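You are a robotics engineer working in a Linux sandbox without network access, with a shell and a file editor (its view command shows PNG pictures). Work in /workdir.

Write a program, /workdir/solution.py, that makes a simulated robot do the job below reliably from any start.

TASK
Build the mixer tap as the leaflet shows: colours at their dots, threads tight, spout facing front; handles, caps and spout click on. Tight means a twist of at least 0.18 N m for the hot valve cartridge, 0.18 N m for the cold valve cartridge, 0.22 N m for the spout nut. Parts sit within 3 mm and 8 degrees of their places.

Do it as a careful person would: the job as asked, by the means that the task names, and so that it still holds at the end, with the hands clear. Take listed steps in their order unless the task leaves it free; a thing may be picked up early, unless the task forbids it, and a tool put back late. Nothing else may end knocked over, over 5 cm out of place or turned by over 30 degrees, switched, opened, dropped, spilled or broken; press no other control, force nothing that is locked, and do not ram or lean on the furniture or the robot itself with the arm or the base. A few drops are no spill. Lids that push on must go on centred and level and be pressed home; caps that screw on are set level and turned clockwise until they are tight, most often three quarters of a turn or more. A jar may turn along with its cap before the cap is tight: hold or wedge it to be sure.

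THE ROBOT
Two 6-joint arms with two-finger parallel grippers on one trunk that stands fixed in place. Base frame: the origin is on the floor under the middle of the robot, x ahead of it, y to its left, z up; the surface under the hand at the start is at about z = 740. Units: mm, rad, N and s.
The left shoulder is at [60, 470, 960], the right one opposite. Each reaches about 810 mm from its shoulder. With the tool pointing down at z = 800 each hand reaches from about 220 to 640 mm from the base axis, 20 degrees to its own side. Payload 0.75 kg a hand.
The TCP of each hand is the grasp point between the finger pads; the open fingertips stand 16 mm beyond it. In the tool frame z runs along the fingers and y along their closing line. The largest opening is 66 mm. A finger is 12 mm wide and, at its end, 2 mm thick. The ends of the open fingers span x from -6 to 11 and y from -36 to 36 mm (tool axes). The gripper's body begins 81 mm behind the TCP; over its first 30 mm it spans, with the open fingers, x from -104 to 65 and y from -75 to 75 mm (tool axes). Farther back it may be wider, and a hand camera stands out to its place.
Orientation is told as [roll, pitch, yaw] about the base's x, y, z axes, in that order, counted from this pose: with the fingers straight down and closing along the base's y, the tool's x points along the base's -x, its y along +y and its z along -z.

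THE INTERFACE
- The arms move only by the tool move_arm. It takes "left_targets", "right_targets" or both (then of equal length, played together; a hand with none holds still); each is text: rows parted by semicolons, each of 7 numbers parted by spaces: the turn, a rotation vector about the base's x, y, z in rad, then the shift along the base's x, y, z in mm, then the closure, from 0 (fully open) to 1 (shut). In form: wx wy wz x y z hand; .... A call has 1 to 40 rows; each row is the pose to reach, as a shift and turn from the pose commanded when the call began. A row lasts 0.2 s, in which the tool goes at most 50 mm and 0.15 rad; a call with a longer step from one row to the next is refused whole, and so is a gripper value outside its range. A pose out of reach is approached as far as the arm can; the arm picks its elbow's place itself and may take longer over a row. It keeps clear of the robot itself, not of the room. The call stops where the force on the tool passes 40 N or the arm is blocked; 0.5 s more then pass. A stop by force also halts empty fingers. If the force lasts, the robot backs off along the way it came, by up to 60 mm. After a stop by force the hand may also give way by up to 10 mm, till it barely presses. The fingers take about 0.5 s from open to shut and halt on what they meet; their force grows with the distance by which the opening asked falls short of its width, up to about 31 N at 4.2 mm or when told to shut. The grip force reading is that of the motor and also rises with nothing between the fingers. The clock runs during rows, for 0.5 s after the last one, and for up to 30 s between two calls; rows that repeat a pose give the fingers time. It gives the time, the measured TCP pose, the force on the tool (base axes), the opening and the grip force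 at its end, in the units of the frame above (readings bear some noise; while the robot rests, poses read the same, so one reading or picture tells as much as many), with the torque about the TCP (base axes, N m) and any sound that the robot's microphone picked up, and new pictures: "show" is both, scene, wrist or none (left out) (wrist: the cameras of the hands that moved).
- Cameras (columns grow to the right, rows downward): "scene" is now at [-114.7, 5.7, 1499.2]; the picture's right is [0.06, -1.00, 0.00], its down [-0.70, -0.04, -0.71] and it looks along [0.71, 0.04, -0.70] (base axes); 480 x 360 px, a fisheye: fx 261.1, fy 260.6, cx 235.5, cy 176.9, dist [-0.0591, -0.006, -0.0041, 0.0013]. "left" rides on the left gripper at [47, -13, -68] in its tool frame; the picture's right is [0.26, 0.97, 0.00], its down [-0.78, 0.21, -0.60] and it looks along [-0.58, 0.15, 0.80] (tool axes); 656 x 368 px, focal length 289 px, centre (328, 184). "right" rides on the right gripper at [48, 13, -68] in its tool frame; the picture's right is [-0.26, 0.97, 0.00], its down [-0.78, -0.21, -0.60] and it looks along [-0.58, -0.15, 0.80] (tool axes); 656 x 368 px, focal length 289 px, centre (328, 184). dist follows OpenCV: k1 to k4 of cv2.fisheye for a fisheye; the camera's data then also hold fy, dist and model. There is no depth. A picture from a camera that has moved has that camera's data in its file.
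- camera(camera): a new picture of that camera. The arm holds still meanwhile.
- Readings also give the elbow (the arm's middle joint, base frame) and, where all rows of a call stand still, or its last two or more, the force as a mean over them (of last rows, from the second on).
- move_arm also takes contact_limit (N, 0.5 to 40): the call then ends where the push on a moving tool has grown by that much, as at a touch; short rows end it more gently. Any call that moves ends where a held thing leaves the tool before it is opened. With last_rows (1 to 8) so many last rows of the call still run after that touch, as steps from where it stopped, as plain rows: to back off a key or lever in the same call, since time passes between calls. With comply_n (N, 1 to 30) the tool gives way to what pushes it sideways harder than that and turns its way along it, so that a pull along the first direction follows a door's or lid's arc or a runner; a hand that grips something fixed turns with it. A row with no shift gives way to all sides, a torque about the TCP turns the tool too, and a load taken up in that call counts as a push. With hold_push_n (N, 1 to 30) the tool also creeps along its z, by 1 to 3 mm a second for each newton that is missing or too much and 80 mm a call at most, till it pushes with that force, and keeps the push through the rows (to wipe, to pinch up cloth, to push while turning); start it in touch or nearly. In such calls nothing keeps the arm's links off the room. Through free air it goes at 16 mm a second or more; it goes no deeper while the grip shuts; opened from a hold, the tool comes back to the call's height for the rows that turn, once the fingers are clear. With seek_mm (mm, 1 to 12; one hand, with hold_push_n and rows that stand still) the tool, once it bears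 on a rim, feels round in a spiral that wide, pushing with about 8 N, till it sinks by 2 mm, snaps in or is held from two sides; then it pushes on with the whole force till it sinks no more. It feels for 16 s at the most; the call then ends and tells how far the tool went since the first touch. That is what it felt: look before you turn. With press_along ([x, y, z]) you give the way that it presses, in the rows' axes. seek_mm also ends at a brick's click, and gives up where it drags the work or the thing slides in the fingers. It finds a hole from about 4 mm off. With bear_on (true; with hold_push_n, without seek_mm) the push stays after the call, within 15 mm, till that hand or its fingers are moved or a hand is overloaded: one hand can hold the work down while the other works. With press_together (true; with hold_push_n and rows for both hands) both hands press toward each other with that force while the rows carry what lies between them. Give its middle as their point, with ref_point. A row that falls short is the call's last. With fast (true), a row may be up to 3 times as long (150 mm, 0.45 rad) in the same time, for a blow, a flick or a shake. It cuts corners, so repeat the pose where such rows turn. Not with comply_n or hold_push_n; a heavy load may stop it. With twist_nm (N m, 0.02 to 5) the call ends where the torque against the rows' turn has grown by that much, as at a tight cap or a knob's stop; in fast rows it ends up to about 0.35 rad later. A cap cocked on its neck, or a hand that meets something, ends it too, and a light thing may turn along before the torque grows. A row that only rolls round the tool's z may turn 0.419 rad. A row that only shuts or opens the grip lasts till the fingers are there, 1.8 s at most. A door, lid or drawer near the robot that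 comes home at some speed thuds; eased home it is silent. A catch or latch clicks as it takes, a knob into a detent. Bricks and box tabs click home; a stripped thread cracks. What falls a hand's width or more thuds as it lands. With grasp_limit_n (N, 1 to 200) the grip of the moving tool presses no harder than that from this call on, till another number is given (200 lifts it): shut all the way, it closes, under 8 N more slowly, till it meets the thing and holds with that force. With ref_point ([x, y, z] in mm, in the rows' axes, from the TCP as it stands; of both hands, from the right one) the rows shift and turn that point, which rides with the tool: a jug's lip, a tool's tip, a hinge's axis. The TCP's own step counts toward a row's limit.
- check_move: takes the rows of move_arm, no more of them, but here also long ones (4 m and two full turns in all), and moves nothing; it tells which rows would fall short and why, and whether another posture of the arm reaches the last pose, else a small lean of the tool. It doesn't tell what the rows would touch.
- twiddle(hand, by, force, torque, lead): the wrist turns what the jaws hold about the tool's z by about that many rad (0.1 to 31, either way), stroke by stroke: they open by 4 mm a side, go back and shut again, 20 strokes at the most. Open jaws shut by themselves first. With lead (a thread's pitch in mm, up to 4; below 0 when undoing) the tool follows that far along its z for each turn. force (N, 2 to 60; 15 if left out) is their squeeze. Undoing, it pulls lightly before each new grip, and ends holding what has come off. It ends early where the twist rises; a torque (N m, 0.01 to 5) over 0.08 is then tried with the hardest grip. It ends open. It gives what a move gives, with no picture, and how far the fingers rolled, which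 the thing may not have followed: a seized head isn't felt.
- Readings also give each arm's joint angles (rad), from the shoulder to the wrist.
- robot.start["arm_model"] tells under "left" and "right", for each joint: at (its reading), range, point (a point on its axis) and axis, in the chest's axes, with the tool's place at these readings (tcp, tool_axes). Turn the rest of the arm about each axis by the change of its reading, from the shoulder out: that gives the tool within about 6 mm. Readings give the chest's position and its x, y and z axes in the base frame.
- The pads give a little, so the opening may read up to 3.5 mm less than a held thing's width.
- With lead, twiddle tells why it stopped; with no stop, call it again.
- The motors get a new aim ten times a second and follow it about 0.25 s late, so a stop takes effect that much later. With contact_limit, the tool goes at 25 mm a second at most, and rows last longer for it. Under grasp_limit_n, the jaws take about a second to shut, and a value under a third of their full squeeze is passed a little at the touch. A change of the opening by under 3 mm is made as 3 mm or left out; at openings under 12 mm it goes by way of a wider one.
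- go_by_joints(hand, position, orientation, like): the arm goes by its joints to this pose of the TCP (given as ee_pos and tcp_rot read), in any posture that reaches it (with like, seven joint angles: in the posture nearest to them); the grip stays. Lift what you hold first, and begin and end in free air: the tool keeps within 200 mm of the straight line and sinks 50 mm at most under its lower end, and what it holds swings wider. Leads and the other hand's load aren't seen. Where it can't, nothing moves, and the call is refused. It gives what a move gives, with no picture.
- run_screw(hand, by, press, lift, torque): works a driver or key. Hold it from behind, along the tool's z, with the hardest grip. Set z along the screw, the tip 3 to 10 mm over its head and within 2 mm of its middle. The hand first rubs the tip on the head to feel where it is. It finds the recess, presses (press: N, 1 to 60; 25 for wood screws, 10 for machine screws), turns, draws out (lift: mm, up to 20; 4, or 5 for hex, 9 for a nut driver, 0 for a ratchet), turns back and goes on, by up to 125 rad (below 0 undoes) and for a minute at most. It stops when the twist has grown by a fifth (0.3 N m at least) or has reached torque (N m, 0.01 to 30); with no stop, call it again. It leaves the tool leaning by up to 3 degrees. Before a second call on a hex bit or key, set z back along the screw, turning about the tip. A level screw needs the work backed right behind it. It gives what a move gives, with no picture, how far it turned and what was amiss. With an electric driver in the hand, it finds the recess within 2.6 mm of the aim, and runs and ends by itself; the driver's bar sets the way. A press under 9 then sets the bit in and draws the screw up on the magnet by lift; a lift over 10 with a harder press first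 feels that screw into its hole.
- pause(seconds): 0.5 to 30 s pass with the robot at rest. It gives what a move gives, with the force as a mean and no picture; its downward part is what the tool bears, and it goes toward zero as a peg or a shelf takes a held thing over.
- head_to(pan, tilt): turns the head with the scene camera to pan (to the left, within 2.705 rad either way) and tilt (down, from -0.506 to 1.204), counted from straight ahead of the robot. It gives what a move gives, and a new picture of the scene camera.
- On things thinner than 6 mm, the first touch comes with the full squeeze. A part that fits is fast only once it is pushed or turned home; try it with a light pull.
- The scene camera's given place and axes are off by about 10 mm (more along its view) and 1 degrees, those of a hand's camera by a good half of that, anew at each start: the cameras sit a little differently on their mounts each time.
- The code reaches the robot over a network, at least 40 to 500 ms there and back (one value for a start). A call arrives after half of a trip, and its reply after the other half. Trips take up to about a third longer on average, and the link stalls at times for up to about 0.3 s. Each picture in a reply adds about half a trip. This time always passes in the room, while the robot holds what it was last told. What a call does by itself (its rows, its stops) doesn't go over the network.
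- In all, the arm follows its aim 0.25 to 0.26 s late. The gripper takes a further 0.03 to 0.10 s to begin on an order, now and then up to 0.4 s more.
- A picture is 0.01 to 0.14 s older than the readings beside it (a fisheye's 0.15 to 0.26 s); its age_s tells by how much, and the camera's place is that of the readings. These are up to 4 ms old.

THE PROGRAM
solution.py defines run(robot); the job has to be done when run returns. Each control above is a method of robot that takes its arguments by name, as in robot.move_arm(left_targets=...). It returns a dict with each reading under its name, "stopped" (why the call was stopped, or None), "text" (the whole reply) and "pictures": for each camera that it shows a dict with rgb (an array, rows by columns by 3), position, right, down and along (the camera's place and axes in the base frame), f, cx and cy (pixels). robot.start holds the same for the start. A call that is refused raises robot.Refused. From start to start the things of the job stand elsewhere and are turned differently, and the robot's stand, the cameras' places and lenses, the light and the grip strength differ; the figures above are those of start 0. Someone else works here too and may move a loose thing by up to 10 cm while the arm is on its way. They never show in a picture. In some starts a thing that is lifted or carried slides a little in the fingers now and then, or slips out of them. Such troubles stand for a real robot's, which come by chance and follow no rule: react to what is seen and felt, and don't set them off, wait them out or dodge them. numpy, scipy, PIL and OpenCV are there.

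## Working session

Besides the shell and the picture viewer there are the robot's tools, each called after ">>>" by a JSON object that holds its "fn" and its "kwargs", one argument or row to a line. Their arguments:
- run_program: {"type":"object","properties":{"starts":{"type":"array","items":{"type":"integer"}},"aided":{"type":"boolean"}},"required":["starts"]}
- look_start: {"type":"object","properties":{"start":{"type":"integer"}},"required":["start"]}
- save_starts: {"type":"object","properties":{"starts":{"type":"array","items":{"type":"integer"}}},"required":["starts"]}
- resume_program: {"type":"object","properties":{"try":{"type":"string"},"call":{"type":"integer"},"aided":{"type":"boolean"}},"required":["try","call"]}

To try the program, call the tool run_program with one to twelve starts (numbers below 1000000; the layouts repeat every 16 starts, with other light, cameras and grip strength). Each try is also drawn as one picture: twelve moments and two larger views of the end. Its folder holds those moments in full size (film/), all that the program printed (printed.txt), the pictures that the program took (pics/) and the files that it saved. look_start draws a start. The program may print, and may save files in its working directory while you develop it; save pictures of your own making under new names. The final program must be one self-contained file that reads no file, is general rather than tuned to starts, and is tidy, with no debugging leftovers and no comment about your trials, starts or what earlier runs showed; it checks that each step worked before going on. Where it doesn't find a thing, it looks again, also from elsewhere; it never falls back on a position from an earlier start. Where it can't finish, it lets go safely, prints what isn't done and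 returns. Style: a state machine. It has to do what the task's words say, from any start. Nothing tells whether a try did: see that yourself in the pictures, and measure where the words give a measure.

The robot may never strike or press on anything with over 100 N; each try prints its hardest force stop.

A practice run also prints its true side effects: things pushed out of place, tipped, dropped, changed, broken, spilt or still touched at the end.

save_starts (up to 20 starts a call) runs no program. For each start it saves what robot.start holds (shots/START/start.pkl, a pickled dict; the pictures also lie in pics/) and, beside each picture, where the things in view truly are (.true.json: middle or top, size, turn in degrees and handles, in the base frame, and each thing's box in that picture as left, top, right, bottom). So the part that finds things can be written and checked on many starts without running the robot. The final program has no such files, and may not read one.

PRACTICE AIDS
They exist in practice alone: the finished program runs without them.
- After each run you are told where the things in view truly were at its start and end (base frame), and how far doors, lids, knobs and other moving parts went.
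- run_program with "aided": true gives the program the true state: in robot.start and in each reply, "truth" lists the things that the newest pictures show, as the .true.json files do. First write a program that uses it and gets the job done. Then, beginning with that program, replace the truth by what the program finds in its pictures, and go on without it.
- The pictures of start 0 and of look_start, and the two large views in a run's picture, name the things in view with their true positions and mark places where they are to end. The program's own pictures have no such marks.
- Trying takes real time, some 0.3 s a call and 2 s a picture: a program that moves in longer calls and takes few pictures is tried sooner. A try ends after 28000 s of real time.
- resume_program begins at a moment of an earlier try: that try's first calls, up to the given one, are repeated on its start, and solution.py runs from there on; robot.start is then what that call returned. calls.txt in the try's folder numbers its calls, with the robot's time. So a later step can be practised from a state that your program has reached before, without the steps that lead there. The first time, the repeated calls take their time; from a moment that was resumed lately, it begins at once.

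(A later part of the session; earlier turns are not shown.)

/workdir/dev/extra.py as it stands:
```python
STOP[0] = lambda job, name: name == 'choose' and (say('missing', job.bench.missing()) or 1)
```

```bash
cd /workdir && : > dev/extra.py && cat dev/b.sh && wc -l src/*.py && cat src/10_geometry.py src/20_vision.py
```

```text
#!/bin/bash
# usage: b.sh [run n] ; extra python in dev/extra.py
cd /workdir; if [ -n "$1" ]; then echo "RESUME = ('$1', $2)" > /tmp/res.py; else echo "RESUME = None" > /tmp/res.py; fi
touch dev/extra.py; dev/build.sh dev/debug.py /tmp/res.py dev/main.py dev/extra.py
  134 src/10_geometry.py
  275 src/20_vision.py
  207 src/30_models.py
  266 src/40_arm.py
  175 src/50_bench.py
  192 src/60_planner.py
  423 src/70_job.py
 1672 total
"""Builds the mixer tap with two arms, guided by the hand cameras.

Lengths are in mm, angles in rad, and poses are 4 x 4 matrices in the base frame.
"""
import copy
from collections import namedtuple
from enum import Enum
from itertools import product

import cv2
import numpy as np
from scipy.spatial.transform import Rotation

# ---------------------------------------------------------------- geometry

DEG = np.pi / 180
TABLE = 740.0
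UP = np.array([0.0, 0.0, 1.0])
FINGERS_DOWN = np.diag([-1.0, 1.0, -1.0])
inv = np.linalg.inv
norm = np.linalg.norm


def rx(a):
    c, s = np.cos(a), np.sin(a)
    return np.array([[1, 0, 0], [0, c, -s], [0, s, c]])


def ry(a):
    c, s = np.cos(a), np.sin(a)
    return np.array([[c, 0, s], [0, 1, 0], [-s, 0, c]])


def rz(a):
    c, s = np.cos(a), np.sin(a)
    return np.array([[c, -s, 0], [s, c, 0], [0, 0, 1]])


def turn_of(rotation):
    return Rotation.from_matrix(rotation[:3, :3]).as_rotvec()


def turn_by(vector):
    return cv2.Rodrigues(np.array(vector, float))[0]


def wrap(angle, period=2 * np.pi):
    return (angle + period / 2) % period - period / 2


def bearing(vector):
    return np.arctan2(vector[1], vector[0])


def pose(position=(0, 0, 0), rotation=np.eye(3)):
    result = np.eye(4)
    result[:3, :3], result[:3, 3] = rotation, position
    return result


def apply(frame, points):
    return np.asarray(points) @ frame[:3, :3].T + frame[:3, 3]


def raised(frame, height):
    return pose(UP * height) @ frame


def displacement(twist, pivot):
    """The motion that turns by twist[:3] about the pivot and shifts it by twist[3:]."""
    rotation = turn_by(twist[:3])
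    return pose(pivot + twist[3:] - rotation @ pivot, rotation)


def twist_of(motion, pivot):
    return np.r_[turn_of(motion), apply(motion, pivot) - pivot]


def spread(degrees, millimetres):
    """The covariance of a twist with these standard deviations."""
    return np.diag(np.r_[np.ones(3) * degrees * DEG, np.ones(3) * millimetres] ** 2)


def attitude(heading, lean):
    """The tool's axes when the camera faces the heading and the fingers lean that way."""
    return rz(heading) @ ry(-lean) @ FINGERS_DOWN


# ---------------------------------------------------------------- kinematics

UPPER_ARM, FOREARM, HAND, ELBOW_OFFSET = 305.84, 300.04, 199.73, 0.19597
LONGEST = 600.0
JOINT_LOW = np.array([-2.9, -1.7, 0.1, -2.9, 0.2, -3.0])
JOINT_HIGH = np.array([2.9, 1.22, 3.0, 2.9, 2.15, 3.0])
JOINT_MARGIN = np.array([.06, .02, .06, .06, .06, .06])


def shoulder(sign):
    return np.array([60.0, 470.0 * sign, 960.0])


def forward(q, sign):
    waist, upper, fore = rz(-sign * q[0]), q[1] + ELBOW_OFFSET, q[1] + q[2]
    wrist = waist @ [UPPER_ARM * np.sin(upper) + FOREARM * np.sin(fore), 0,
                     UPPER_ARM * np.cos(upper) + FOREARM * np.cos(fore)]
    axes = waist @ ry(fore) @ rz(-sign * q[3]) @ ry(q[4]) @ rz(-sign * q[5])
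    return pose(shoulder(sign) + wrist + HAND * axes[:, 2], axes)


def forearm(q, sign):
    """Points along the underside of the forearm, in the tool's frame."""
    towards_elbow = (rz(sign * q[5]) @ ry(-q[4]) @ rz(sign * q[3])) @ -UP
    return np.outer(np.arange(30, FOREARM, 20), towards_elbow) - HAND * UP - 45 * forward(q, sign)[2, :3]


def inverse(tool, sign):
    """The joint angles for a tool pose; beyond its reach the arm is stretched towards it."""
    wrist = tool[:3, 3] - HAND * tool[:3, 2] - shoulder(sign)
    length = np.clip(norm(wrist), 50, LONGEST)
    azimuth, slope = bearing(wrist), np.arctan2(norm(wrist[:2]), wrist[2])
    upper = slope - np.arccos((UPPER_ARM ** 2 + length ** 2 - FOREARM ** 2) / (2 * UPPER_ARM * length))
    fore = slope + np.arccos((FOREARM ** 2 + length ** 2 - UPPER_ARM ** 2) / (2 * FOREARM * length))
    rest = (rz(azimuth) @ ry(fore)).T @ tool[:3, :3]
    return np.array([-sign * azimuth, upper - ELBOW_OFFSET, fore - upper + ELBOW_OFFSET,
                     -sign * bearing(rest[:, 2]), np.arccos(np.clip(rest[2, 2], -1, 1)),
                     -sign * np.arctan2(rest[2, 1], -rest[2, 0])])


def slopes(function, at, pivot, step=1e-4):
    """The twist about the pivot that each argument of a pose-valued function gives."""
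    back = inv(function(at))
    return np.array([twist_of(function(at + d) @ back, pivot) for d in step * np.eye(len(at))]).T / step


# ---------------------------------------------------------------- fitting outlines to pictures

TABLE_RGB = np.array([110.0, 128.0, 105.0])

# For each kind of surface, a mix of red, green and blue in which it outshines its surroundings.
LOOKS = {
    'dark': (-.33, -.34, -.33), 'light': (.4, 0, .4), 'white': (.1, .3, .4), 'grey': (-.1, -.3, -.4),
    'steel': (1.1, -1.4, .9), 'deck': (1.0, -1.1, .8), 'brass': (.6, .1, -.75), 'wood': (1.0, -.6, -.4),
    'red': (.8, -.6, -.1), 'blue': (-.5, -.3, .9), 'not red': (-.8, .6, .1), 'not blue': (.5, .3, -.9),
    'hole': (-.5, 0, -.5), 'chrome': (1.1, -1.4, .9), 'dot': (.4, 0, .4),
}
EITHER_WAY = ('chrome', 'dot')
TINT = np.array([.8, -1.4, .6])

# A convex piece of a model. Later pieces hide earlier ones, and one of no weight only hides.
# The edges of a piece that is in doubt may run from light to dark either way.
Shape = namedtuple('Shape', 'points look weight doubt', defaults=(1.0, False))
Outline = namedtuple('Outline', 'points pixels normals looks weights doubts')
Match = namedtuple('Match', 'twist information share count')


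class View:
    """A pinhole camera's picture, with its colours balanced."""

    def __init__(self, rgb, focal, centre):
        self.rgb, self.focal, self.centre = np.float32(rgb), focal, np.array(centre)
        self.height, self.width = self.rgb.shape[:2]
        self.hidden = np.zeros((self.height, self.width), bool)
        self.smooth = cv2.GaussianBlur(self.rgb, (0, 0), .7)

    def project(self, points):
        return points[..., :2] / np.maximum(points[..., 2:], 1.0) * self.focal + self.centre

    def shows(self, point):
        column, row = self.project(point).astype(int)
        return 0 < column < self.width and 0 < row < self.height and not self.hidden[row, column]

    def ray(self, pixel):
        direction = np.r_[(pixel - self.centre) / self.focal, 1.0]
        return direction / norm(direction)

    def on_level(self, pixels, camera, z):
        """Where the rays through these pixels meet a level plane."""
        eye = inv(camera)
        rays = np.insert((pixels - self.centre) / self.focal, 2, 1, axis=-1) @ eye[:3, :3].T
        return eye[:3, 3] + rays * (z - eye[2, 3]) / np.minimum(rays[..., 2:], -1e-3)

    def hull(self, points):
        """The indices and pixels of the corners of a convex piece's silhouette."""
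        ahead = np.flatnonzero(points[:, 2] > 8)
        if len(ahead) < 3:
            return [], []
        pixels = self.project(points[ahead])
        corners = cv2.convexHull(pixels.astype(np.float32), returnPoints=False).ravel()
        return ahead[corners], pixels[corners]

    def cover(self, shapes, frame, margin=0):
        mask = np.zeros((self.height, self.width), np.uint8)
        for shape in shapes:
            corners, pixels = self.hull(apply(frame, shape.points))
            if len(corners) > 2:
                paint(mask, pixels, 1)
        return morph(mask, cv2.MORPH_DILATE, 2 * margin + 1)


def camera_of(picture):
    """Takes the base frame to the axes of the camera that took the picture."""
    axes = Rotation.from_matrix(np.c_[picture['right'], picture['down'], picture['along']]).as_matrix()
    return inv(pose(picture['position'], axes))


def plan_view(picture, scale=3.0):
    """The head camera's fisheye picture redrawn as by a camera that looks straight down, and that camera."""
    grid = np.dstack([*np.mgrid[930:150:-scale, 700:-700:-scale]])
    seen = apply(camera_of(picture), np.dstack([grid, np.full(grid.shape[:2], TABLE)]))
    off_axis = norm(seen[..., :2], axis=-1, keepdims=True) + 1e-9
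    angle = np.arctan2(off_axis, seen[..., 2:])
    angle *= np.polyval([*picture['dist'][::-1], 1], angle ** 2)
    pixels = seen[..., :2] / off_axis * angle * [picture['f'], picture['fy']] + [picture['cx'], picture['cy']] - .5
    rgb, (x, y, z) = sample(picture['rgb'], pixels), picture['position']
    middle = (np.abs(grid - [500, 0]) < [200, 400]).all(2)
    view = View(rgb * table_gain(rgb[middle]), (z - TABLE) / scale, (grid[0, 0] - [x, y])[::-1] / scale)
    return view, inv(pose([x, y, z], np.array([[0, -1, 0], [-1, 0, 0], [0, 0, -1]])))


def hues(rgb):
    """Masks of the colours that things have, in a picture whose table has its usual colour."""
    red, green, blue = cv2.GaussianBlur(rgb, (0, 0), 1.0).transpose(2, 0, 1) + 4
    light = (red + green + blue) / TABLE_RGB.sum()
    masks = {'red': (red > 1.65 * green) & (blue > .6 * green), 'blue': (blue > 1.25 * green) & (blue > 1.5 * red)}
    masks['wood'] = (red > 1.12 * green) & (blue < .8 * green) & ~masks['red']
    masks['pale'] = (red + blue > 1.84 * green) & (light > .55) & ~(masks['red'] | masks['blue'] | masks['wood'])
    masks['dark'] = (light < .42) & ~(masks['red'] | masks['blue'])
    masks['green'] = (green > 1.08 * red) & (green > 1.1 * blue) & (light > .5)
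    return masks


def blobs(mask, least):
    """The connected patches of a mask with at least so many pixels, the largest first."""
    _, labels, stats, _ = cv2.connectedComponentsWithStats(mask.astype(np.uint8))
    areas = stats[:, cv2.CC_STAT_AREA]
    return [labels == label for label in np.argsort(-areas) if label and areas[label] >= least]


def pixels_of(mask):
    return np.argwhere(mask)[:, ::-1]


def morph(mask, operation, size):
    disc = cv2.getStructuringElement(cv2.MORPH_ELLIPSE, (size, size))
    return cv2.morphologyEx(mask.astype(np.uint8), operation, disc) > 0


def paint(image, pixels, value):
    cv2.fillConvexPoly(image, np.round(pixels * 8).astype(np.int32), value, cv2.LINE_8, 3)


def sample(image, pixels):
    rows = pixels.reshape(len(pixels), -1, 2).astype(np.float32)
    values = cv2.remap(image, rows, None, cv2.INTER_LINEAR, borderMode=cv2.BORDER_REPLICATE)
    return values.reshape(pixels.shape[:-1] + image.shape[2:])


def table_gain(pixels):
    """The gains that give the table its usual colour, from pixels that mostly show it."""
    return TABLE_RGB / np.median(pixels.reshape(-1, 3), 0).clip(10)


def outline(view, shapes, frame, hidden):
    """Points along the visible edges of the shapes; frame takes them to the camera's axes."""
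    labels = np.full((view.height, view.width), 255, np.uint8)
    found = []
    for label, shape in enumerate(shapes):
        seen = apply(frame, shape.points)
        corners, pixels = view.hull(seen)
        if len(corners) < 3:
            continue
        paint(labels, pixels, label)
        if not shape.weight:
            continue
        sides = np.roll(pixels, -1, 0) - pixels
        lengths = norm(sides, axis=1) + 1e-9
        ends = np.r_[0, np.cumsum(lengths)]
        gap = min(4.0, ends[-1] / 12)
        stations = np.arange(gap / 2, ends[-1], gap)
        side = np.searchsorted(ends, stations, 'right') - 1
        part = (stations - ends[side]) / lengths[side]
        spots = pixels[side] + sides[side] * part[:, None]
        inside = ((spots > 4) & (spots < [view.width - 5, view.height - 5])).all(1)
        side, part = side[inside], part[inside, None]
        first, second = corners[side], np.roll(corners, -1)[side]
        part = part * seen[first, 2:] / (part * seen[first, 2:] + (1 - part) * seen[second, 2:])
        found.append((np.full(len(side), label), shape.points[first] * (1 - part) + shape.points[second] * part,
                      spots[inside], sides[side, ::-1] * [1, -1] / lengths[side, None]))
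    if not found:
        return None
    label, points, pixels, normals = (np.concatenate(column) for column in zip(*found))

    def beside(image, distance):
        column, row = np.round(pixels + distance * normals).astype(int).T
        return image[row, column]

    looks = np.array([shape.look for shape in shapes] + [''] * (256 - len(shapes)))
    inner, outer = beside(labels, -1.5), beside(labels, 2)
    keep = (inner <= label) | (inner == 255) | (looks[inner] == looks[label])
    keep &= ((outer < label) | (outer == 255)) & (looks[outer] != looks[label]) & ~beside(hidden, 0)
    if not keep.any():
        return None
    weights, doubts = np.array([(shape.weight, shape.doubt) for shape in shapes])[label[keep]].T
    return Outline(points[keep], pixels[keep], normals[keep], looks[label[keep]], weights, doubts > 0)


def find_edges(view, edge, reach):
    """How far along its normal each outline point finds an edge, and how sharp that is."""
    offsets = np.arange(-reach - 1.5, reach + 1.6, .5)
    across = np.array([-1.0, 0, 1])[:, None] * (edge.normals[:, ::-1] * [-1, 1])[:, None, None]
    pixels = edge.pixels[:, None, None] + offsets[:, None, None] * edge.normals[:, None, None] + across
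    profiles = sample(view.smooth, pixels).mean(2)
    change, offsets = (profiles[:, :-4] - profiles[:, 4:]) / 2, offsets[2:-2]
    fall = np.einsum('nok,nk->no', change, np.array([LOOKS[look] for look in edge.looks]))
    either = edge.doubts | np.isin(edge.looks, EITHER_WAY)
    fall[either] = np.hypot(change[either].mean(2), change[either] @ TINT)
    peaks = np.zeros_like(fall)
    peaks[:, 1:-1] = fall[:, 1:-1] * ((fall[:, 1:-1] >= fall[:, :-2]) & (fall[:, 1:-1] > fall[:, 2:]))
    appeal = np.minimum(peaks, 12 + peaks / 4) * np.exp(-.5 * (offsets / (reach + .5)) ** 2)
    rows, best = np.arange(len(fall)), appeal.argmax(1).clip(1, len(offsets) - 2)
    before, top, after = fall[rows, best - 1], fall[rows, best], fall[rows, best + 1]
    fine = ((before - after) / np.minimum(before - 2 * top + after, -1e-6)).clip(-2, 2)
    return offsets[best] + fine / 4, peaks[rows, best]


def fit(view, shapes, frame, pivot, covariance, reaches=(6, 4, 3, 2, 2), twist=np.zeros(6)):
    """The twist about the pivot that lays the shapes' edges on those in the picture."""
    prior = inv(covariance)
    for reach in reaches:
        edge = outline(view, shapes, frame @ displacement(twist, pivot), view.hidden)
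        if edge is None:
            return Match(twist, prior, 0.0, 0)
        offsets, sharpness = find_edges(view, edge, reach)
        targets = edge.pixels + offsets[:, None] * edge.normals
        trust = edge.weights * np.clip((sharpness - 2) / 5, 0, 1)
        for slack in .4, .32, .25:
            points = apply(displacement(twist, pivot), edge.points)
            seen = apply(frame, points)
            misses = ((targets - view.project(seen)) * edge.normals).sum(1)
            outward = -(edge.normals * seen[:, :2]).sum(1) / seen[:, 2]
            pull = (np.c_[edge.normals, outward] * view.focal / seen[:, 2:]) @ frame[:3, :3]
            jacobian = np.c_[np.cross(points - pivot - twist[3:], pull), pull]
            weighted = jacobian.T * trust / (1 + (misses / (slack * reach)) ** 2) ** 2 / .8 ** 2
            information = weighted @ jacobian + prior
            step = np.linalg.solve(information, weighted @ misses - prior @ twist)
            twist = np.r_[turn_of(turn_by(step[:3]) @ turn_by(twist[:3])), twist[3:] + step[3:]]
    good = (np.abs(misses) < 1.2) & (sharpness > 3)
    return Match(twist, information, np.average(good, weights=edge.weights), edge.weights[good].sum())


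def uncertainty(match, frame, pivot):
    """The covariance of a small thing's match. One picture tells little of its distance and its tilt."""
    ray = pivot - inv(frame)[:3, 3]
    ray = np.r_[0, 0, 0, ray / norm(ray)]
    return inv(match.information) + np.outer(ray, ray) + spread(1.5, .1)


def guesses(view, shapes, frame, pivot, reach, turns):
    """Twists that slide, turn and scale the outline onto the picture's edges, the best first."""
    edge = outline(view, shapes, frame, np.zeros_like(view.hidden))
    if edge is None:
        return []
    edge = Outline(*(column[::1 + len(column) // 220] for column in edge))
    middle = apply(frame, pivot)
    steps = np.arange(-(reach // 2) * 2, reach + 1, 2)
    fields = {}
    for look in set(edge.looks):
        channel = cv2.GaussianBlur(view.rgb @ np.float32(LOOKS[look]), (0, 0), 1.6)
        field = np.dstack([cv2.Sobel(channel, -1, 1, 0), cv2.Sobel(channel, -1, 0, 1)]) / -8
        field[view.hidden] = field[[0, -1]] = field[:, [0, -1]] = 0
        fields[look] = field / (norm(field, axis=2, keepdims=True) + 3)
    trials = []
    for turn in turns:
        spin = rz(turn)[:2, :2]
        normals = edge.normals @ spin.T
        for scale in .95, 1.0, 1.05:
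            pixels = view.project(middle) + scale * (edge.pixels - view.project(middle)) @ spin.T
            columns = (np.round(pixels[:, :1]).astype(int) + steps).clip(0, view.width - 1)
            rows = (np.round(pixels[:, 1:]).astype(int) + steps).clip(0, view.height - 1)
            score = 0
            for look, field in fields.items():
                chosen = edge.looks == look
                near = field[rows[chosen, :, None], columns[chosen, None, :]]
                agreement = np.maximum(np.einsum('nrck,nk->nrc', near, normals[chosen]), 0)
                score = score + np.tensordot(edge.weights[chosen], agreement ** 3, 1)
            row, column = np.unravel_index(score.argmax(), score.shape)
            trials.append((score.max(), turn, scale, steps[column], steps[row]))
    twists, taken = [], []
    for _, turn, scale, *slide in sorted(trials, reverse=True):
        if all(norm(np.subtract(slide, other)) > 5 for other in taken):
            taken.append(slide)
            shift = view.ray(view.project(middle) + slide) * norm(middle) / scale - middle
            twists.append(np.r_[middle / norm(middle) * turn @ frame[:3, :3], shift @ frame[:3, :3]])
    return twists


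def locate(view, shapes, frame, pivot, covariance, reach=0, turns=(0,), spins=()):
    """Like fit, but first searches that many pixels around the expected place, and then tries some spins."""
    def merit(match):
        return match.count * match.share

    starts = [np.zeros(6)] + (guesses(view, shapes, frame, pivot, reach, turns)[:2] if reach else [])
    matches = [fit(view, shapes, frame, pivot, covariance, twist=start) for start in starts]
    if reach:
        matches.append(fit(view, shapes, frame, pivot, covariance, (14, 10, 8, 6, 4, 3, 2, 2)))
    best = max(matches, key=merit)
    return max([best, *(fit(view, shapes, frame, pivot, covariance, twist=best.twist + spin) for spin in spins)], key=merit)
```

```bash
cd /workdir && cat src/30_models.py src/40_arm.py
```

```text
# ---------------------------------------------------------------- the things and the gripper

# A box with upright rounded edges, for keeping clear of: a cylinder if its half sizes are nil.
Solid = namedtuple('Solid', 'radius low high half_x half_y x y', defaults=(0, 0, 0, 0))

# A part is held at this height on its axis, that far above the fingers' lowest corner, and keeps a share of its width.
Grip = namedtuple('Grip', 'height depth width force squash', defaults=(200, 1.0))

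ROUND = 36

PORT, PLATE_TOP, DECK_TOP, FLANGE_TOP, BOSS_TOP = 76.0, 18.4, 41.2, 46.7, 57.5
DOT_X = -41.9
SPOUT_IN_STAND = pose([1.0, 0, 11.0], ry(-2 * DEG))


def circle(radius, z, x=0.0, y=0.0, count=40):
    angles = np.arange(count) * 2 * np.pi / count
    return np.c_[x + radius * np.cos(angles), y + radius * np.sin(angles), np.full(count, z)]


def lathe(look, *profile, x=0.0, y=0.0, weight=1.0, count=40):
    return Shape(np.vstack([circle(radius, z, x, y, count) for radius, z in profile]), look, weight)


def prism(look, corners, *heights, weight=1.0):
    corners = np.array(corners, float)
    parts = np.arange(10)[:, None, None] / 10
    rim = (corners * (1 - parts) + np.roll(corners, -1, 0) * parts).reshape(-1, 2)
    return Shape(np.vstack([np.c_[rim, np.full(len(rim), z)] for z in heights]), look, weight)


def rectangle(x0, x1, y0, y1):
    return [(x0, y0), (x1, y0), (x1, y1), (x0, y1)]


def moved(shapes, frame):
    return [shape._replace(points=apply(frame, shape.points)) for shape in shapes]


def shell(solid):
    """A solid as a shape that only hides."""
    rim = circle(solid.radius + 1e-3, 0, count=16)[:, :2] @ rz(np.pi / 16)[:2, :2]
    rim += np.sign(rim) * [solid.half_x, solid.half_y] + [solid.x, solid.y]
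    return Shape(np.vstack([np.c_[rim, np.full(16, z)] for z in (solid.low, solid.high)]), 'dark', 0)


class Kind:
    """A kind of thing. Its symmetry counts the turns about its axis that leave it as it was."""

    def __init__(self, hue, shapes, solids, symmetry=1, grip=None):
        self.hue, self.shapes, self.solids, self.symmetry, self.grip = hue, shapes, solids, symmetry, grip
        self.shells = [shell(solid) for solid in solids]
        self.corners = np.vstack([shape.points for shape in self.shells])
        self.middle = UP * (grip.height if grip else 20)
        self.opening = grip.width + 10 if grip else None
        self.extent = norm(self.corners - self.middle, axis=1).max()


def body():
    angles = np.arange(-4, 5) * np.pi / 8
    end = np.c_[28.16 * np.sin(angles), 76.36 + 28.16 * np.cos(angles)]
    deck = np.vstack([end, -end])
    shapes = [prism('dark', rectangle(-54.5, 49.2, -134.2, 134.2), 0, PLATE_TOP),
              *(lathe('light', (4.4, 20.7), x=x, y=y) for x in (DOT_X, 37.0) for y in (-121.8, 121.8)),
              *(lathe('dot', (8.2, 19.4), x=DOT_X, y=y) for y in (PORT, -PORT)),
              prism('dark', deck, PLATE_TOP, DECK_TOP, weight=0), prism('deck', deck, DECK_TOP)]
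    solids = [Solid(0, 0, PLATE_TOP + 2, 52, 134.2, -2.6), Solid(28.2, 0, DECK_TOP, 0, PORT)]
    for y, radius, top, collar in (PORT, 14.45, FLANGE_TOP, 11), (-PORT, 14.45, FLANGE_TOP, 11), (0, 16.76, BOSS_TOP, 11.7):
        shapes += [lathe('brass', (radius, DECK_TOP), (radius, top - .7), (radius - .7, top), y=y),
                   lathe('brass', (collar, top), (collar, top + 2.1), (collar - .6, top + 2.7), y=y)]
        solids.append(Solid(radius, 0, top, y=y))
    return Kind(None, shapes, solids)


def holder(length, foot, height, *holes):
    shapes = [prism('wood', rectangle(-20.3, 20.3, -foot, foot), 0, 1.8),
              prism('wood', rectangle(-20.3, 20.3, -length, length), 1.8, height),
              *(lathe('hole', (9.64, height), y=y) for y in holes)]
    return Kind(None, shapes, [Solid(0, 0, 4, 20.3, foot), Solid(0, 0, height, 20.3, length)])


def cartridge(colour):
    shapes = [lathe('brass', (6.8, 0), (8.68, 1.8), (8.68, 15.75)), lathe(colour, (13.17, 15.75), (13.17, 29.3)),
              lathe(colour, (8.83, 29.3), (8.83, 35.7), (6.5, 37.8)), lathe('brass', (3.86, 37.8), (3.86, 60.5), (3.1, 61.3))]
    solids = [Solid(13.25, 15.7, 29.3), Solid(8.8, 0, 37.8), Solid(3.9, 37.8, 61.3)]
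    return Kind(colour, shapes, solids, ROUND, Grip(23, 4, 26.5))


def handle(colour):
    spoke = [lathe('chrome', (4.1, 13), (4.1, 22.2), weight=.3, count=16),
             lathe('chrome', (5.6, 22.2), (5.6, 26.2), (3.6, 28), weight=.3, count=16)]
    shapes = [lathe(colour, (12.35, 0), (12.55, 22.4), (10.8, 24.6)), lathe('not ' + colour, (4.95, 27.5), (4.15, 29))]
    for quarter in range(4):
        shapes += moved(spoke, pose(17 * UP, rz(quarter * np.pi / 2) @ ry(np.pi / 2)))
    solids = [Solid(12.5, 0, 24.6), Solid(5, 24.6, 29), Solid(5, 12, 22, 23, 0), Solid(5, 12, 22, 0, 23)]
    return Kind(colour, shapes, solids, 4, Grip(19.5, 4.5, 25))


def cap(colour):
    shapes = [lathe(colour, (9.38, 0), (9.38, 8.4), (8.04, 10.5)), lathe('white', (6.29, 10.8))]
    return Kind(colour, shapes, [Solid(9.4, 0, 10.8)], ROUND, Grip(5, 3, 18.8))


def spout():
    bend, neck, angles = 40.8, 112.6, np.linspace(0, np.pi, 11)
    rings = [circle(10.1, 33.5, count=20), *(circle(10.1, 0, bend, count=20) @ ry(a) + [-bend, 0, neck] for a in angles),
             circle(10.1, 108, -2 * bend, count=20)]
    shapes = [lathe('light', (13, 31), (13, 32.5), (12, 33.5)),
              *(Shape(np.vstack(pair), 'chrome', .5) for pair in zip(rings, rings[1:]))]
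    solids = [Solid(10, 0, neck), Solid(13.5, 29, 34)]
    solids += [Solid(10, z - 8, z + 9, x=x) for x, _, z in (ring.mean(0) for ring in rings[2:-1])]
    return Kind(None, shapes, solids, 1, Grip(95, 7, 20.2))


KINDS = {
    'body': body(), 'block': holder(63.5, 76, 26.5, -35, 35), 'stand': holder(27.7, 42.6, 41.5), 'spout': spout(),
    'uncharted': Kind(None, [], [Solid(0, 0, 185, 300, 600)]),
    'leaflet': Kind(None, [], [Solid(0, 0, 290, 10, 220, 10)]),
    'seal': Kind('dark', [lathe('dark', (14.25, 0), (14.75, .5), (14.75, 6.2), (14.25, 6.7))],
                 [Solid(14.8, 0, 6.5)], ROUND, Grip(3.8, 2.5, 29.6, 10, .535)),
    'gland ring': Kind('pale', [lathe('light', (16.85, 0), (16.85, 5.65), weight=.5), lathe('white', (16.8, 5.65)),
                                lathe('grey', (12.4, 5.65))],
                       [Solid(16.8, 0, 5.7)], ROUND, Grip(3.6, 2.3, 33.5, 10)),
    'nut': Kind('pale', [lathe('chrome', (21.95, 0), (21.95, 19), (20.5, 20.4), weight=.5), lathe('steel', (20.5, 20.4)),
                         lathe('chrome', (11.25, 20.4), weight=.5), lathe('hole', (9.7, 18.8))],
                [Solid(22, 0, 20.4)], ROUND, Grip(13, 5, 44, 24)),
    'shroud': Kind('pale', [lathe('chrome', (21.9, 0), (21.9, 2.7), (18.4, 13.1), weight=.4),
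                            lathe('chrome', (18.4, 13.1), (18.4, 35), (17.35, 37.4), weight=.6),
                            lathe('steel', (17.35, 37.4), (4.8, 38.9)), lathe('hole', (4.8, 38.9), weight=2)],
                   [Solid(22, 0, 12), Solid(18.5, 12, 38.5)], ROUND, Grip(26, 6, 36.8, 25)),
    **{f'{colour} {make.__name__}': make(colour) for colour in ('red', 'blue') for make in (cartridge, handle, cap)},
}


def finger_points(lengths):
    """The corners of a finger's three-cornered sections, that far back from its tip."""
    tip = np.array([[-1.5, 0, 16], [8.4, 0, 16], [8.4, 1.6, 16]])
    taper = np.array([[-.349, .0925, -1], [.2025, .0925, -1], [.2025, .435, -1]])
    return tip + np.multiply.outer(lengths, taper)


def finger_shapes(width, length=40):
    points = np.vstack([*finger_points(np.linspace(0, length, 16)), [-1.5, 1.6, 16]]) + [0, width / 2, 0]
    return [Shape(points * [1, side, 1], 'dark') for side in (1, -1)]


def finger_roots(width):
    return [prism('dark', rectangle(-18, 22, side * (width / 2 - 1), side * (width / 2 + 25)), -24, -20)
            for side in (1, -1)]


def crate(*spans):
    """Points on the faces of a box."""
    grid = np.stack(np.meshgrid(*(np.linspace(a, b, 2 + abs(b - a) // 17) for a, b in spans)), -1).reshape(-1, 3)
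    return grid[((grid == grid.min(0)) | (grid == grid.max(0))).any(1)]


SECTIONS = finger_points(np.r_[0:24:4, 24:98:9])
FINGER = np.vstack([*SECTIONS, *(SECTIONS + np.roll(SECTIONS, 1, 1)) / 2])
HOUSING = np.vstack([crate((-32, 32), (-75, 75), (-111, -81)), crate((36, 66), (-32, 32), (-105, -55)),
                     crate((-104, -36), (-22, 22), (-150, -95)),
                     *(circle(42, z, count=12) for z in range(-130, -231, -20))])


def fingers(opening):
    finger = FINGER + [0, opening / 2, 0]
    return np.vstack([finger, finger * [1, -1, 1]])


def pad_point(axes, depth):
    """The middle of the finger pad where it is that far above its lowest corner, in the tool's frame."""
    rim = finger_points([0, 20])[[0, 0, 1, 1, 0], [0, 1, 1, 0, 0]] * [1, 0, 1]
    height = rim @ axes[2]
    height -= height[:2].min() + depth
    cuts = np.flatnonzero(np.diff(height > 0))
    return np.mean([rim[k] + (rim[k + 1] - rim[k]) * height[k] / (height[k] - height[k + 1]) for k in cuts], 0)


class Thing:
    """Something on the table, and where it is believed to be."""

    def __init__(self, name, place):
        self.name, self.kind, self.place = name, KINDS[name], place
        self.fitted = self.handy = False

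    @property
    def middle(self):
        return apply(self.place, self.kind.middle)

    def shapes(self, camera, doubt=False):
        """Its shapes where it is. Of a part, the farthest come first and the flat ones last."""
        shapes, lens = self.kind.shapes, inv(camera @ self.place)[:3, 3]
        if self.kind.grip:
            shapes = sorted(shapes, key=lambda shape: -norm(shape.points.mean(0) - lens) * (np.ptp(shape.points[:, 2]) > 0))
        return [shape._replace(doubt=doubt) for shape in moved(shapes, self.place)]

    def shells(self):
        return moved(self.kind.shells, self.place)

    def distance(self, points):
        """How far each point lies outside the thing."""
        radius, low, high, half_x, half_y, x, y = np.array(self.kind.solids, float).T[:, :, None]
        local = ((points - self.place[:3, 3]) @ self.place[:3, :3]).T
        along, across = np.abs(local[0] - x) - half_x, np.abs(local[1] - y) - half_y
        aside = np.hypot(along.clip(0), across.clip(0)) + np.maximum(along, across).clip(max=0) - radius
        above = np.maximum(low - local[2], local[2] - high)
        return (np.hypot(aside.clip(0), above.clip(0)) + np.maximum(aside, above).clip(max=0)).min(0)
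# ---------------------------------------------------------------- one arm

OPENING = 66.0
STIFFNESS = np.array([45.0, 265.0, 227.0, 10.0, 37.0, 10.0]) * 1000

# The arm's errors: joint zeros, the shoulder's place, the tool's mount, and a rest that depends on the posture.
ERROR_SPREAD = np.r_[np.array([2.5, .7, .7, 3, 3, 4]) * DEG, 20, 20, 3,
                     [.3 * DEG] * 3, [.5] * 3, [.15 * DEG] * 3, [.5] * 3]
POSTURAL = slice(15, 21)


def friction(q):
    """How far each joint's command lies off the joint at rest, and how much farther it must lie to move it."""
    stretch = UPPER_ARM * np.sin(q[1] + ELBOW_OFFSET) + FOREARM * np.sin(q[1] + q[2])
    return (np.array([0, 1 - .055 * stretch, -6.5, 0, -1, 0]) / 1000,
            np.array([2.5, 8 + .02 * stretch, 7, 2, 3, 2]) / 1000)


class Setback(Exception):
    """A step did not go as planned."""


class Arm:
    """An arm that learns its own errors from what its camera sees and steers round its friction."""

    def __init__(self, robot, side):
        self.robot, self.side, self.sign = robot, side, 1 if side == 'left' else -1
        self.errors, self.doubt = np.zeros(len(ERROR_SPREAD)), np.diag(ERROR_SPREAD ** 2)
        self.opening = OPENING
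        self.read(robot.start)
        self.command = self.last_sighting = self.q
        self.adrift, self.calibrated = True, False
        picture = robot.start['pictures'][side]
        self.eye = camera_of(picture) @ forward(self.q, self.sign)
        self.gain = np.ones(3)

    def read(self, reply):
        """Takes in a reply. The joint readings are coarse, so the tool's position refines them."""
        q, position = np.delete(reply[self.side + '_joint angles'], 2), np.array(reply[self.side + '_ee_pos'])
        lever = slopes(lambda angles: forward(angles, self.sign), q, position)[3:]
        miss = position - forward(q, self.sign)[:3, 3]
        self.q = q + lever.T @ np.linalg.solve(lever @ lever.T + 200 ** 2 * np.eye(3), miss)
        self.width = reply[self.side + '_width']
        self.force = np.array(reply[self.side + '_wrist_force'])
        self.torque = np.array(reply[self.side + '_torque'])
        self.reply = reply

    def tool_at(self, q, errors=None):
        errors = self.errors if errors is None else errors
        tool = forward(q + errors[:6], self.sign) @ pose(errors[12:15], turn_by(errors[9:12]))
        return pose(tool[:3, 3] + errors[6:9] + errors[18:21], turn_by(errors[15:18]) @ tool[:3, :3])

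    def joints_for(self, tool):
        errors = self.errors
        tool = pose(tool[:3, 3] - errors[6:9] - errors[18:21], turn_by(-errors[15:18]) @ tool[:3, :3])
        q = inverse(tool @ inv(pose(errors[12:15], turn_by(errors[9:12]))), self.sign) - errors[:6]
        return wrap(q)

    @property
    def tool(self):
        return self.tool_at(self.q)

    @property
    def camera(self):
        """Takes the base frame to the camera's axes."""
        return self.eye @ inv(self.tool)

    def radial(self, point):
        return bearing(point[:2] - shoulder(self.sign)[:2])

    # ------------------------------------------------------------ moving

    def send(self, commands, pace=1.0, **options):
        """Commands the joints through these angles, in rows as long as the pace allows."""
        path = [self.command]
        for target in commands:
            start, count = path[-1], 1
            while True:
                steps = list(np.linspace(start, target, count + 1))
                tools = [forward(q, self.sign) for q in steps]
                stride = max(max(norm(a[:3, 3] - b[:3, 3]) / 48, norm(turn_of(a @ inv(b))) / .145)
                             for a, b in zip(tools, tools[1:])) / pace
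                if stride <= 1:
                    break
                count = max(count + 1, int(count * stride))
            path += steps[1:]
        path = path[1:] + path[-1:]
        for first in range(0, len(path), 40):
            piece, origin = path[first:first + 40], forward(self.command, self.sign)
            rows = [np.r_[twist_of(forward(q, self.sign) @ inv(origin), origin[:3, 3]), 1 - self.opening / OPENING]
                    for q in piece]
            text = ';'.join(' '.join(f'{value:.5f}' for value in row) for row in rows)
            self.read(self.robot.move_arm(**{self.side + '_targets': text}, **options))
            self.command = piece[-1]
            if self.reply['stopped'] or 'out of reach' in self.reply['text']:
                self.command, self.adrift = self.q, True
                raise Setback(f"the {self.side} arm was stopped: {self.reply['stopped'] or 'out of reach'}")

    def lead(self, path, torque):
        """The commands that draw the joints along a path, each ahead of its joint by the friction's play."""
        commands, q = [], self.q
        for target in path:
            sag, play = friction(target)
            moving = np.abs(target - q) > .0008
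            way = np.where(moving, np.sign(target - q), np.tanh(torque / 500))
            commands.append(target + sag + play * way + torque / STIFFNESS)
            q = np.where(moving, target, q)
        return commands

    def follow(self, path, pace=1.0):
        """Goes along a path of joint angles through free air."""
        self.send(self.lead(path, np.zeros(6)), pace)
        if np.abs(self.q - path[-1]).max() > .08:
            self.adrift = True
            raise Setback(f'the {self.side} arm fell short')

    def anchor(self, q):
        """Goes to these joint angles by an absolute order, from which all later ones count."""
        tool = forward(q, self.sign)
        angles = Rotation.from_matrix(tool[:3, :3] @ FINGERS_DOWN).as_euler('xyz')
        self.read(self.robot.go_by_joints(hand=self.side, position=list(tool[:3, 3]), orientation=list(angles),
                                          like=list(np.insert(q, 2, 0))))
        self.command, self.adrift = q, False

    def line(self, tool, start=None):
        """Joint angles along the straight way to a pose."""
        start = self.tool if start is None else start
        twist = twist_of(tool @ inv(start), start[:3, 3])
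        count = int(max(norm(twist[:3]) / .1, norm(twist[3:]) / 15)) + 1
        tools = [displacement(twist * k / count, start[:3, 3]) @ start for k in range(1, count + 1)]
        return [self.joints_for(tool).clip(JOINT_LOW, JOINT_HIGH) for tool in tools]

    def glide(self, tool, pace=.4):
        self.follow(self.line(tool), pace)

    def fine(self, q, twist, pivot):
        """The change of the shoulder's and the wrist's joints that best gives a twist, above all its shift."""
        weights, used, change = np.r_[10, 10, 10, 1, 1, 1.0], [1, 3, 4, 5], np.zeros(6)
        lever = slopes(self.tool_at, q, pivot) * weights[:, None]
        change[used] = np.linalg.lstsq(lever[:, used], twist * weights, rcond=None)[0]
        return np.clip(change, -.08, .08)

    def steer(self, tool, point, kept=(0, 2)):
        """A small exact move: the shoulder lowers a point of the tool, and the wrist keeps it over its place."""
        miss = twist_of(tool @ inv(self.tool), apply(self.tool, point))
        miss[5] = min(miss[5], 0)
        change = self.fine(self.q, miss, apply(tool, point))
        command = self.lead([self.q + change], np.zeros(6))[0]
        command[list(kept)] = self.command[list(kept)]
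        if change[1] > .0008:
            command[1] = max(command[1] - .002, self.command[1] + change[1])
        else:
            command[1] = min(self.command[1], self.q[1] + friction(self.q)[0][1] + .012)
        self.send([command], .1)

    def miss(self, tool, point):
        return apply(self.tool, point) - apply(tool, point)

    def settle(self, tool, point, slack):
        """Steers a point of the tool down onto its place."""
        for _ in range(6):
            *aside, above = self.miss(tool, point)
            if above < 1 and norm(aside) < slack - min(above, 0) / 3:
                return
            self.steer(tool, point)
        *aside, above = self.miss(tool, point)
        if norm(aside) > 2.5 or above > 3:
            raise Setback(f'the {self.side} hand did not get to its place')

    def come(self, tool, point, slack=.7):
        """Lowers a point of the tool onto its place. The waist and the elbow, which stick most, arrive first."""
        q = self.joints_for(tool)
        self.glide(self.tool_at(q + self.fine(q, np.r_[0, 0, 0, 12 * UP], apply(tool, point))))
        self.steer(raised(tool, 4), point, kept=())
        self.settle(tool, point, slack)

    def sink(self, tool, point):
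        """Lowers a point of the tool till it is at its place or bears on something, and tells how far above it is."""
        above, stalls = self.miss(tool, point)[2], 0
        while above > .5 and stalls < 2:
            self.steer(raised(tool, max(above - 4, -1)), point)
            above, before = self.miss(tool, point)[2], above
            stalls = stalls + 1 if before - above < .6 else 0
        return above

    def press(self, point, most):
        """Presses a point of the tool down ever harder till something snaps, and eases off. Tells whether it did."""
        start, base, (sag, play) = self.tool, self.q, friction(self.q)
        down = self.fine(base, np.r_[0, 0, 0, -UP], apply(start, point))
        lever, brace, snapped = -slopes(self.tool_at, base, apply(start, point))[5], np.zeros(6), False
        for force in range(6, most + 1, 3):
            target = base - down * self.miss(start, point)[2]
            brace += (target - self.q) * [.5, 0, 0, .5, .5, 0]
            torque = force * lever
            self.send([target + brace + sag + play * np.tanh(torque / 500) + torque / STIFFNESS], .1)
            snapped = any(sound in self.reply['text'] for sound in ('snap', 'click'))
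            if snapped:
                break
        self.send([base - down * self.miss(start, point)[2] + sag], .1)
        return snapped

    def bear(self, tools, point, force, pace=.1):
        """Goes through some poses while a point of the tool presses down with a force."""
        path = [self.joints_for(tool) for tool in tools]
        self.send(self.lead(path, -force * slopes(self.tool_at, path[-1], apply(tools[-1], point))[5]), pace)

    def set_fingers(self, opening, **options):
        self.opening = opening
        self.send([self.command], **options)

    def holds(self, grip):
        return self.opening == 0 and -6 < self.width - grip.width * grip.squash < 3 + 10 * (1 - grip.squash)

    def close(self, grip):
        self.set_fingers(0, grasp_limit_n=grip.force)
        if not self.holds(grip):
            raise Setback(f'the {self.side} fingers did not close well on the part')

    @property
    def twist(self):
        """The torque in N m that the hand exerts about the upright, from how far its last joint lags."""
        return abs((self.command - self.q)[5] * STIFFNESS[5] / 1000 / self.tool[2, 2])

    # ------------------------------------------------------------ seeing

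    def look(self):
        picture = self.robot.camera(camera=self.side)['pictures'][self.side]
        view = View(picture['rgb'] * self.gain, picture['f'], [picture['cx'] - .5, picture['cy'] - .5])
        view.hidden = view.cover(finger_shapes(self.width, 75), self.eye, 4)
        return view

    def find_own_fingers(self, view):
        """Learns how the camera sits from where it sees the fingers."""
        twist = np.zeros(6)
        for reaches in (40, 30, 25, 20, 15, 10), (6, 4, 3, 2, 2):
            view.hidden = view.cover(finger_roots(self.width), self.eye @ displacement(twist, np.zeros(3)), 2)
            match = fit(view, finger_shapes(self.width), self.eye, np.zeros(3), spread(.4, 6), reaches, twist)
            twist = match.twist
        if match.share > .8:
            self.eye = self.eye @ displacement(twist, np.zeros(3))
        return match.share > .8

    def sight(self, view, shapes, pivot, looseness=np.zeros((6, 6)), reach=12, **search):
        """Finds shapes near their expected place and learns from it. Gives their own displacement, or None."""
        kept = np.exp(-norm(self.q - self.last_sighting) ** 2 / .5)
        fading = np.ones(len(self.errors))
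        fading[POSTURAL] = kept
        self.errors, self.last_sighting = self.errors * fading, self.q
        self.doubt = self.doubt * np.outer(fading, fading) + np.diag(ERROR_SPREAD ** 2 * (1.02 - fading ** 2) * (fading < 1))
        lever = -slopes(lambda errors: self.tool_at(self.q, errors), self.errors, pivot)
        expected = lever @ self.doubt @ lever.T + looseness + spread(.03, .05)
        match = locate(view, shapes, self.camera, pivot, expected, reach, **search)
        if match.share < .5 or match.count < 15:
            return None
        gain = self.doubt @ lever.T @ inv(expected)
        seen = self.camera @ displacement(match.twist, pivot)
        self.errors = self.errors + gain @ match.twist
        self.doubt = self.doubt - gain @ (expected - inv(match.information)) @ gain.T
        return inv(self.camera) @ seen

    def viewpoint(self, target, heading, lean, distance, row=100):
        """The tool pose from which the camera has the target in that row of its picture."""
        axes, ray = attitude(heading, lean), np.array([0, (row - 184) / 289, 1])
        return pose(target - axes @ apply(inv(self.eye), ray / norm(ray) * distance), axes)
```

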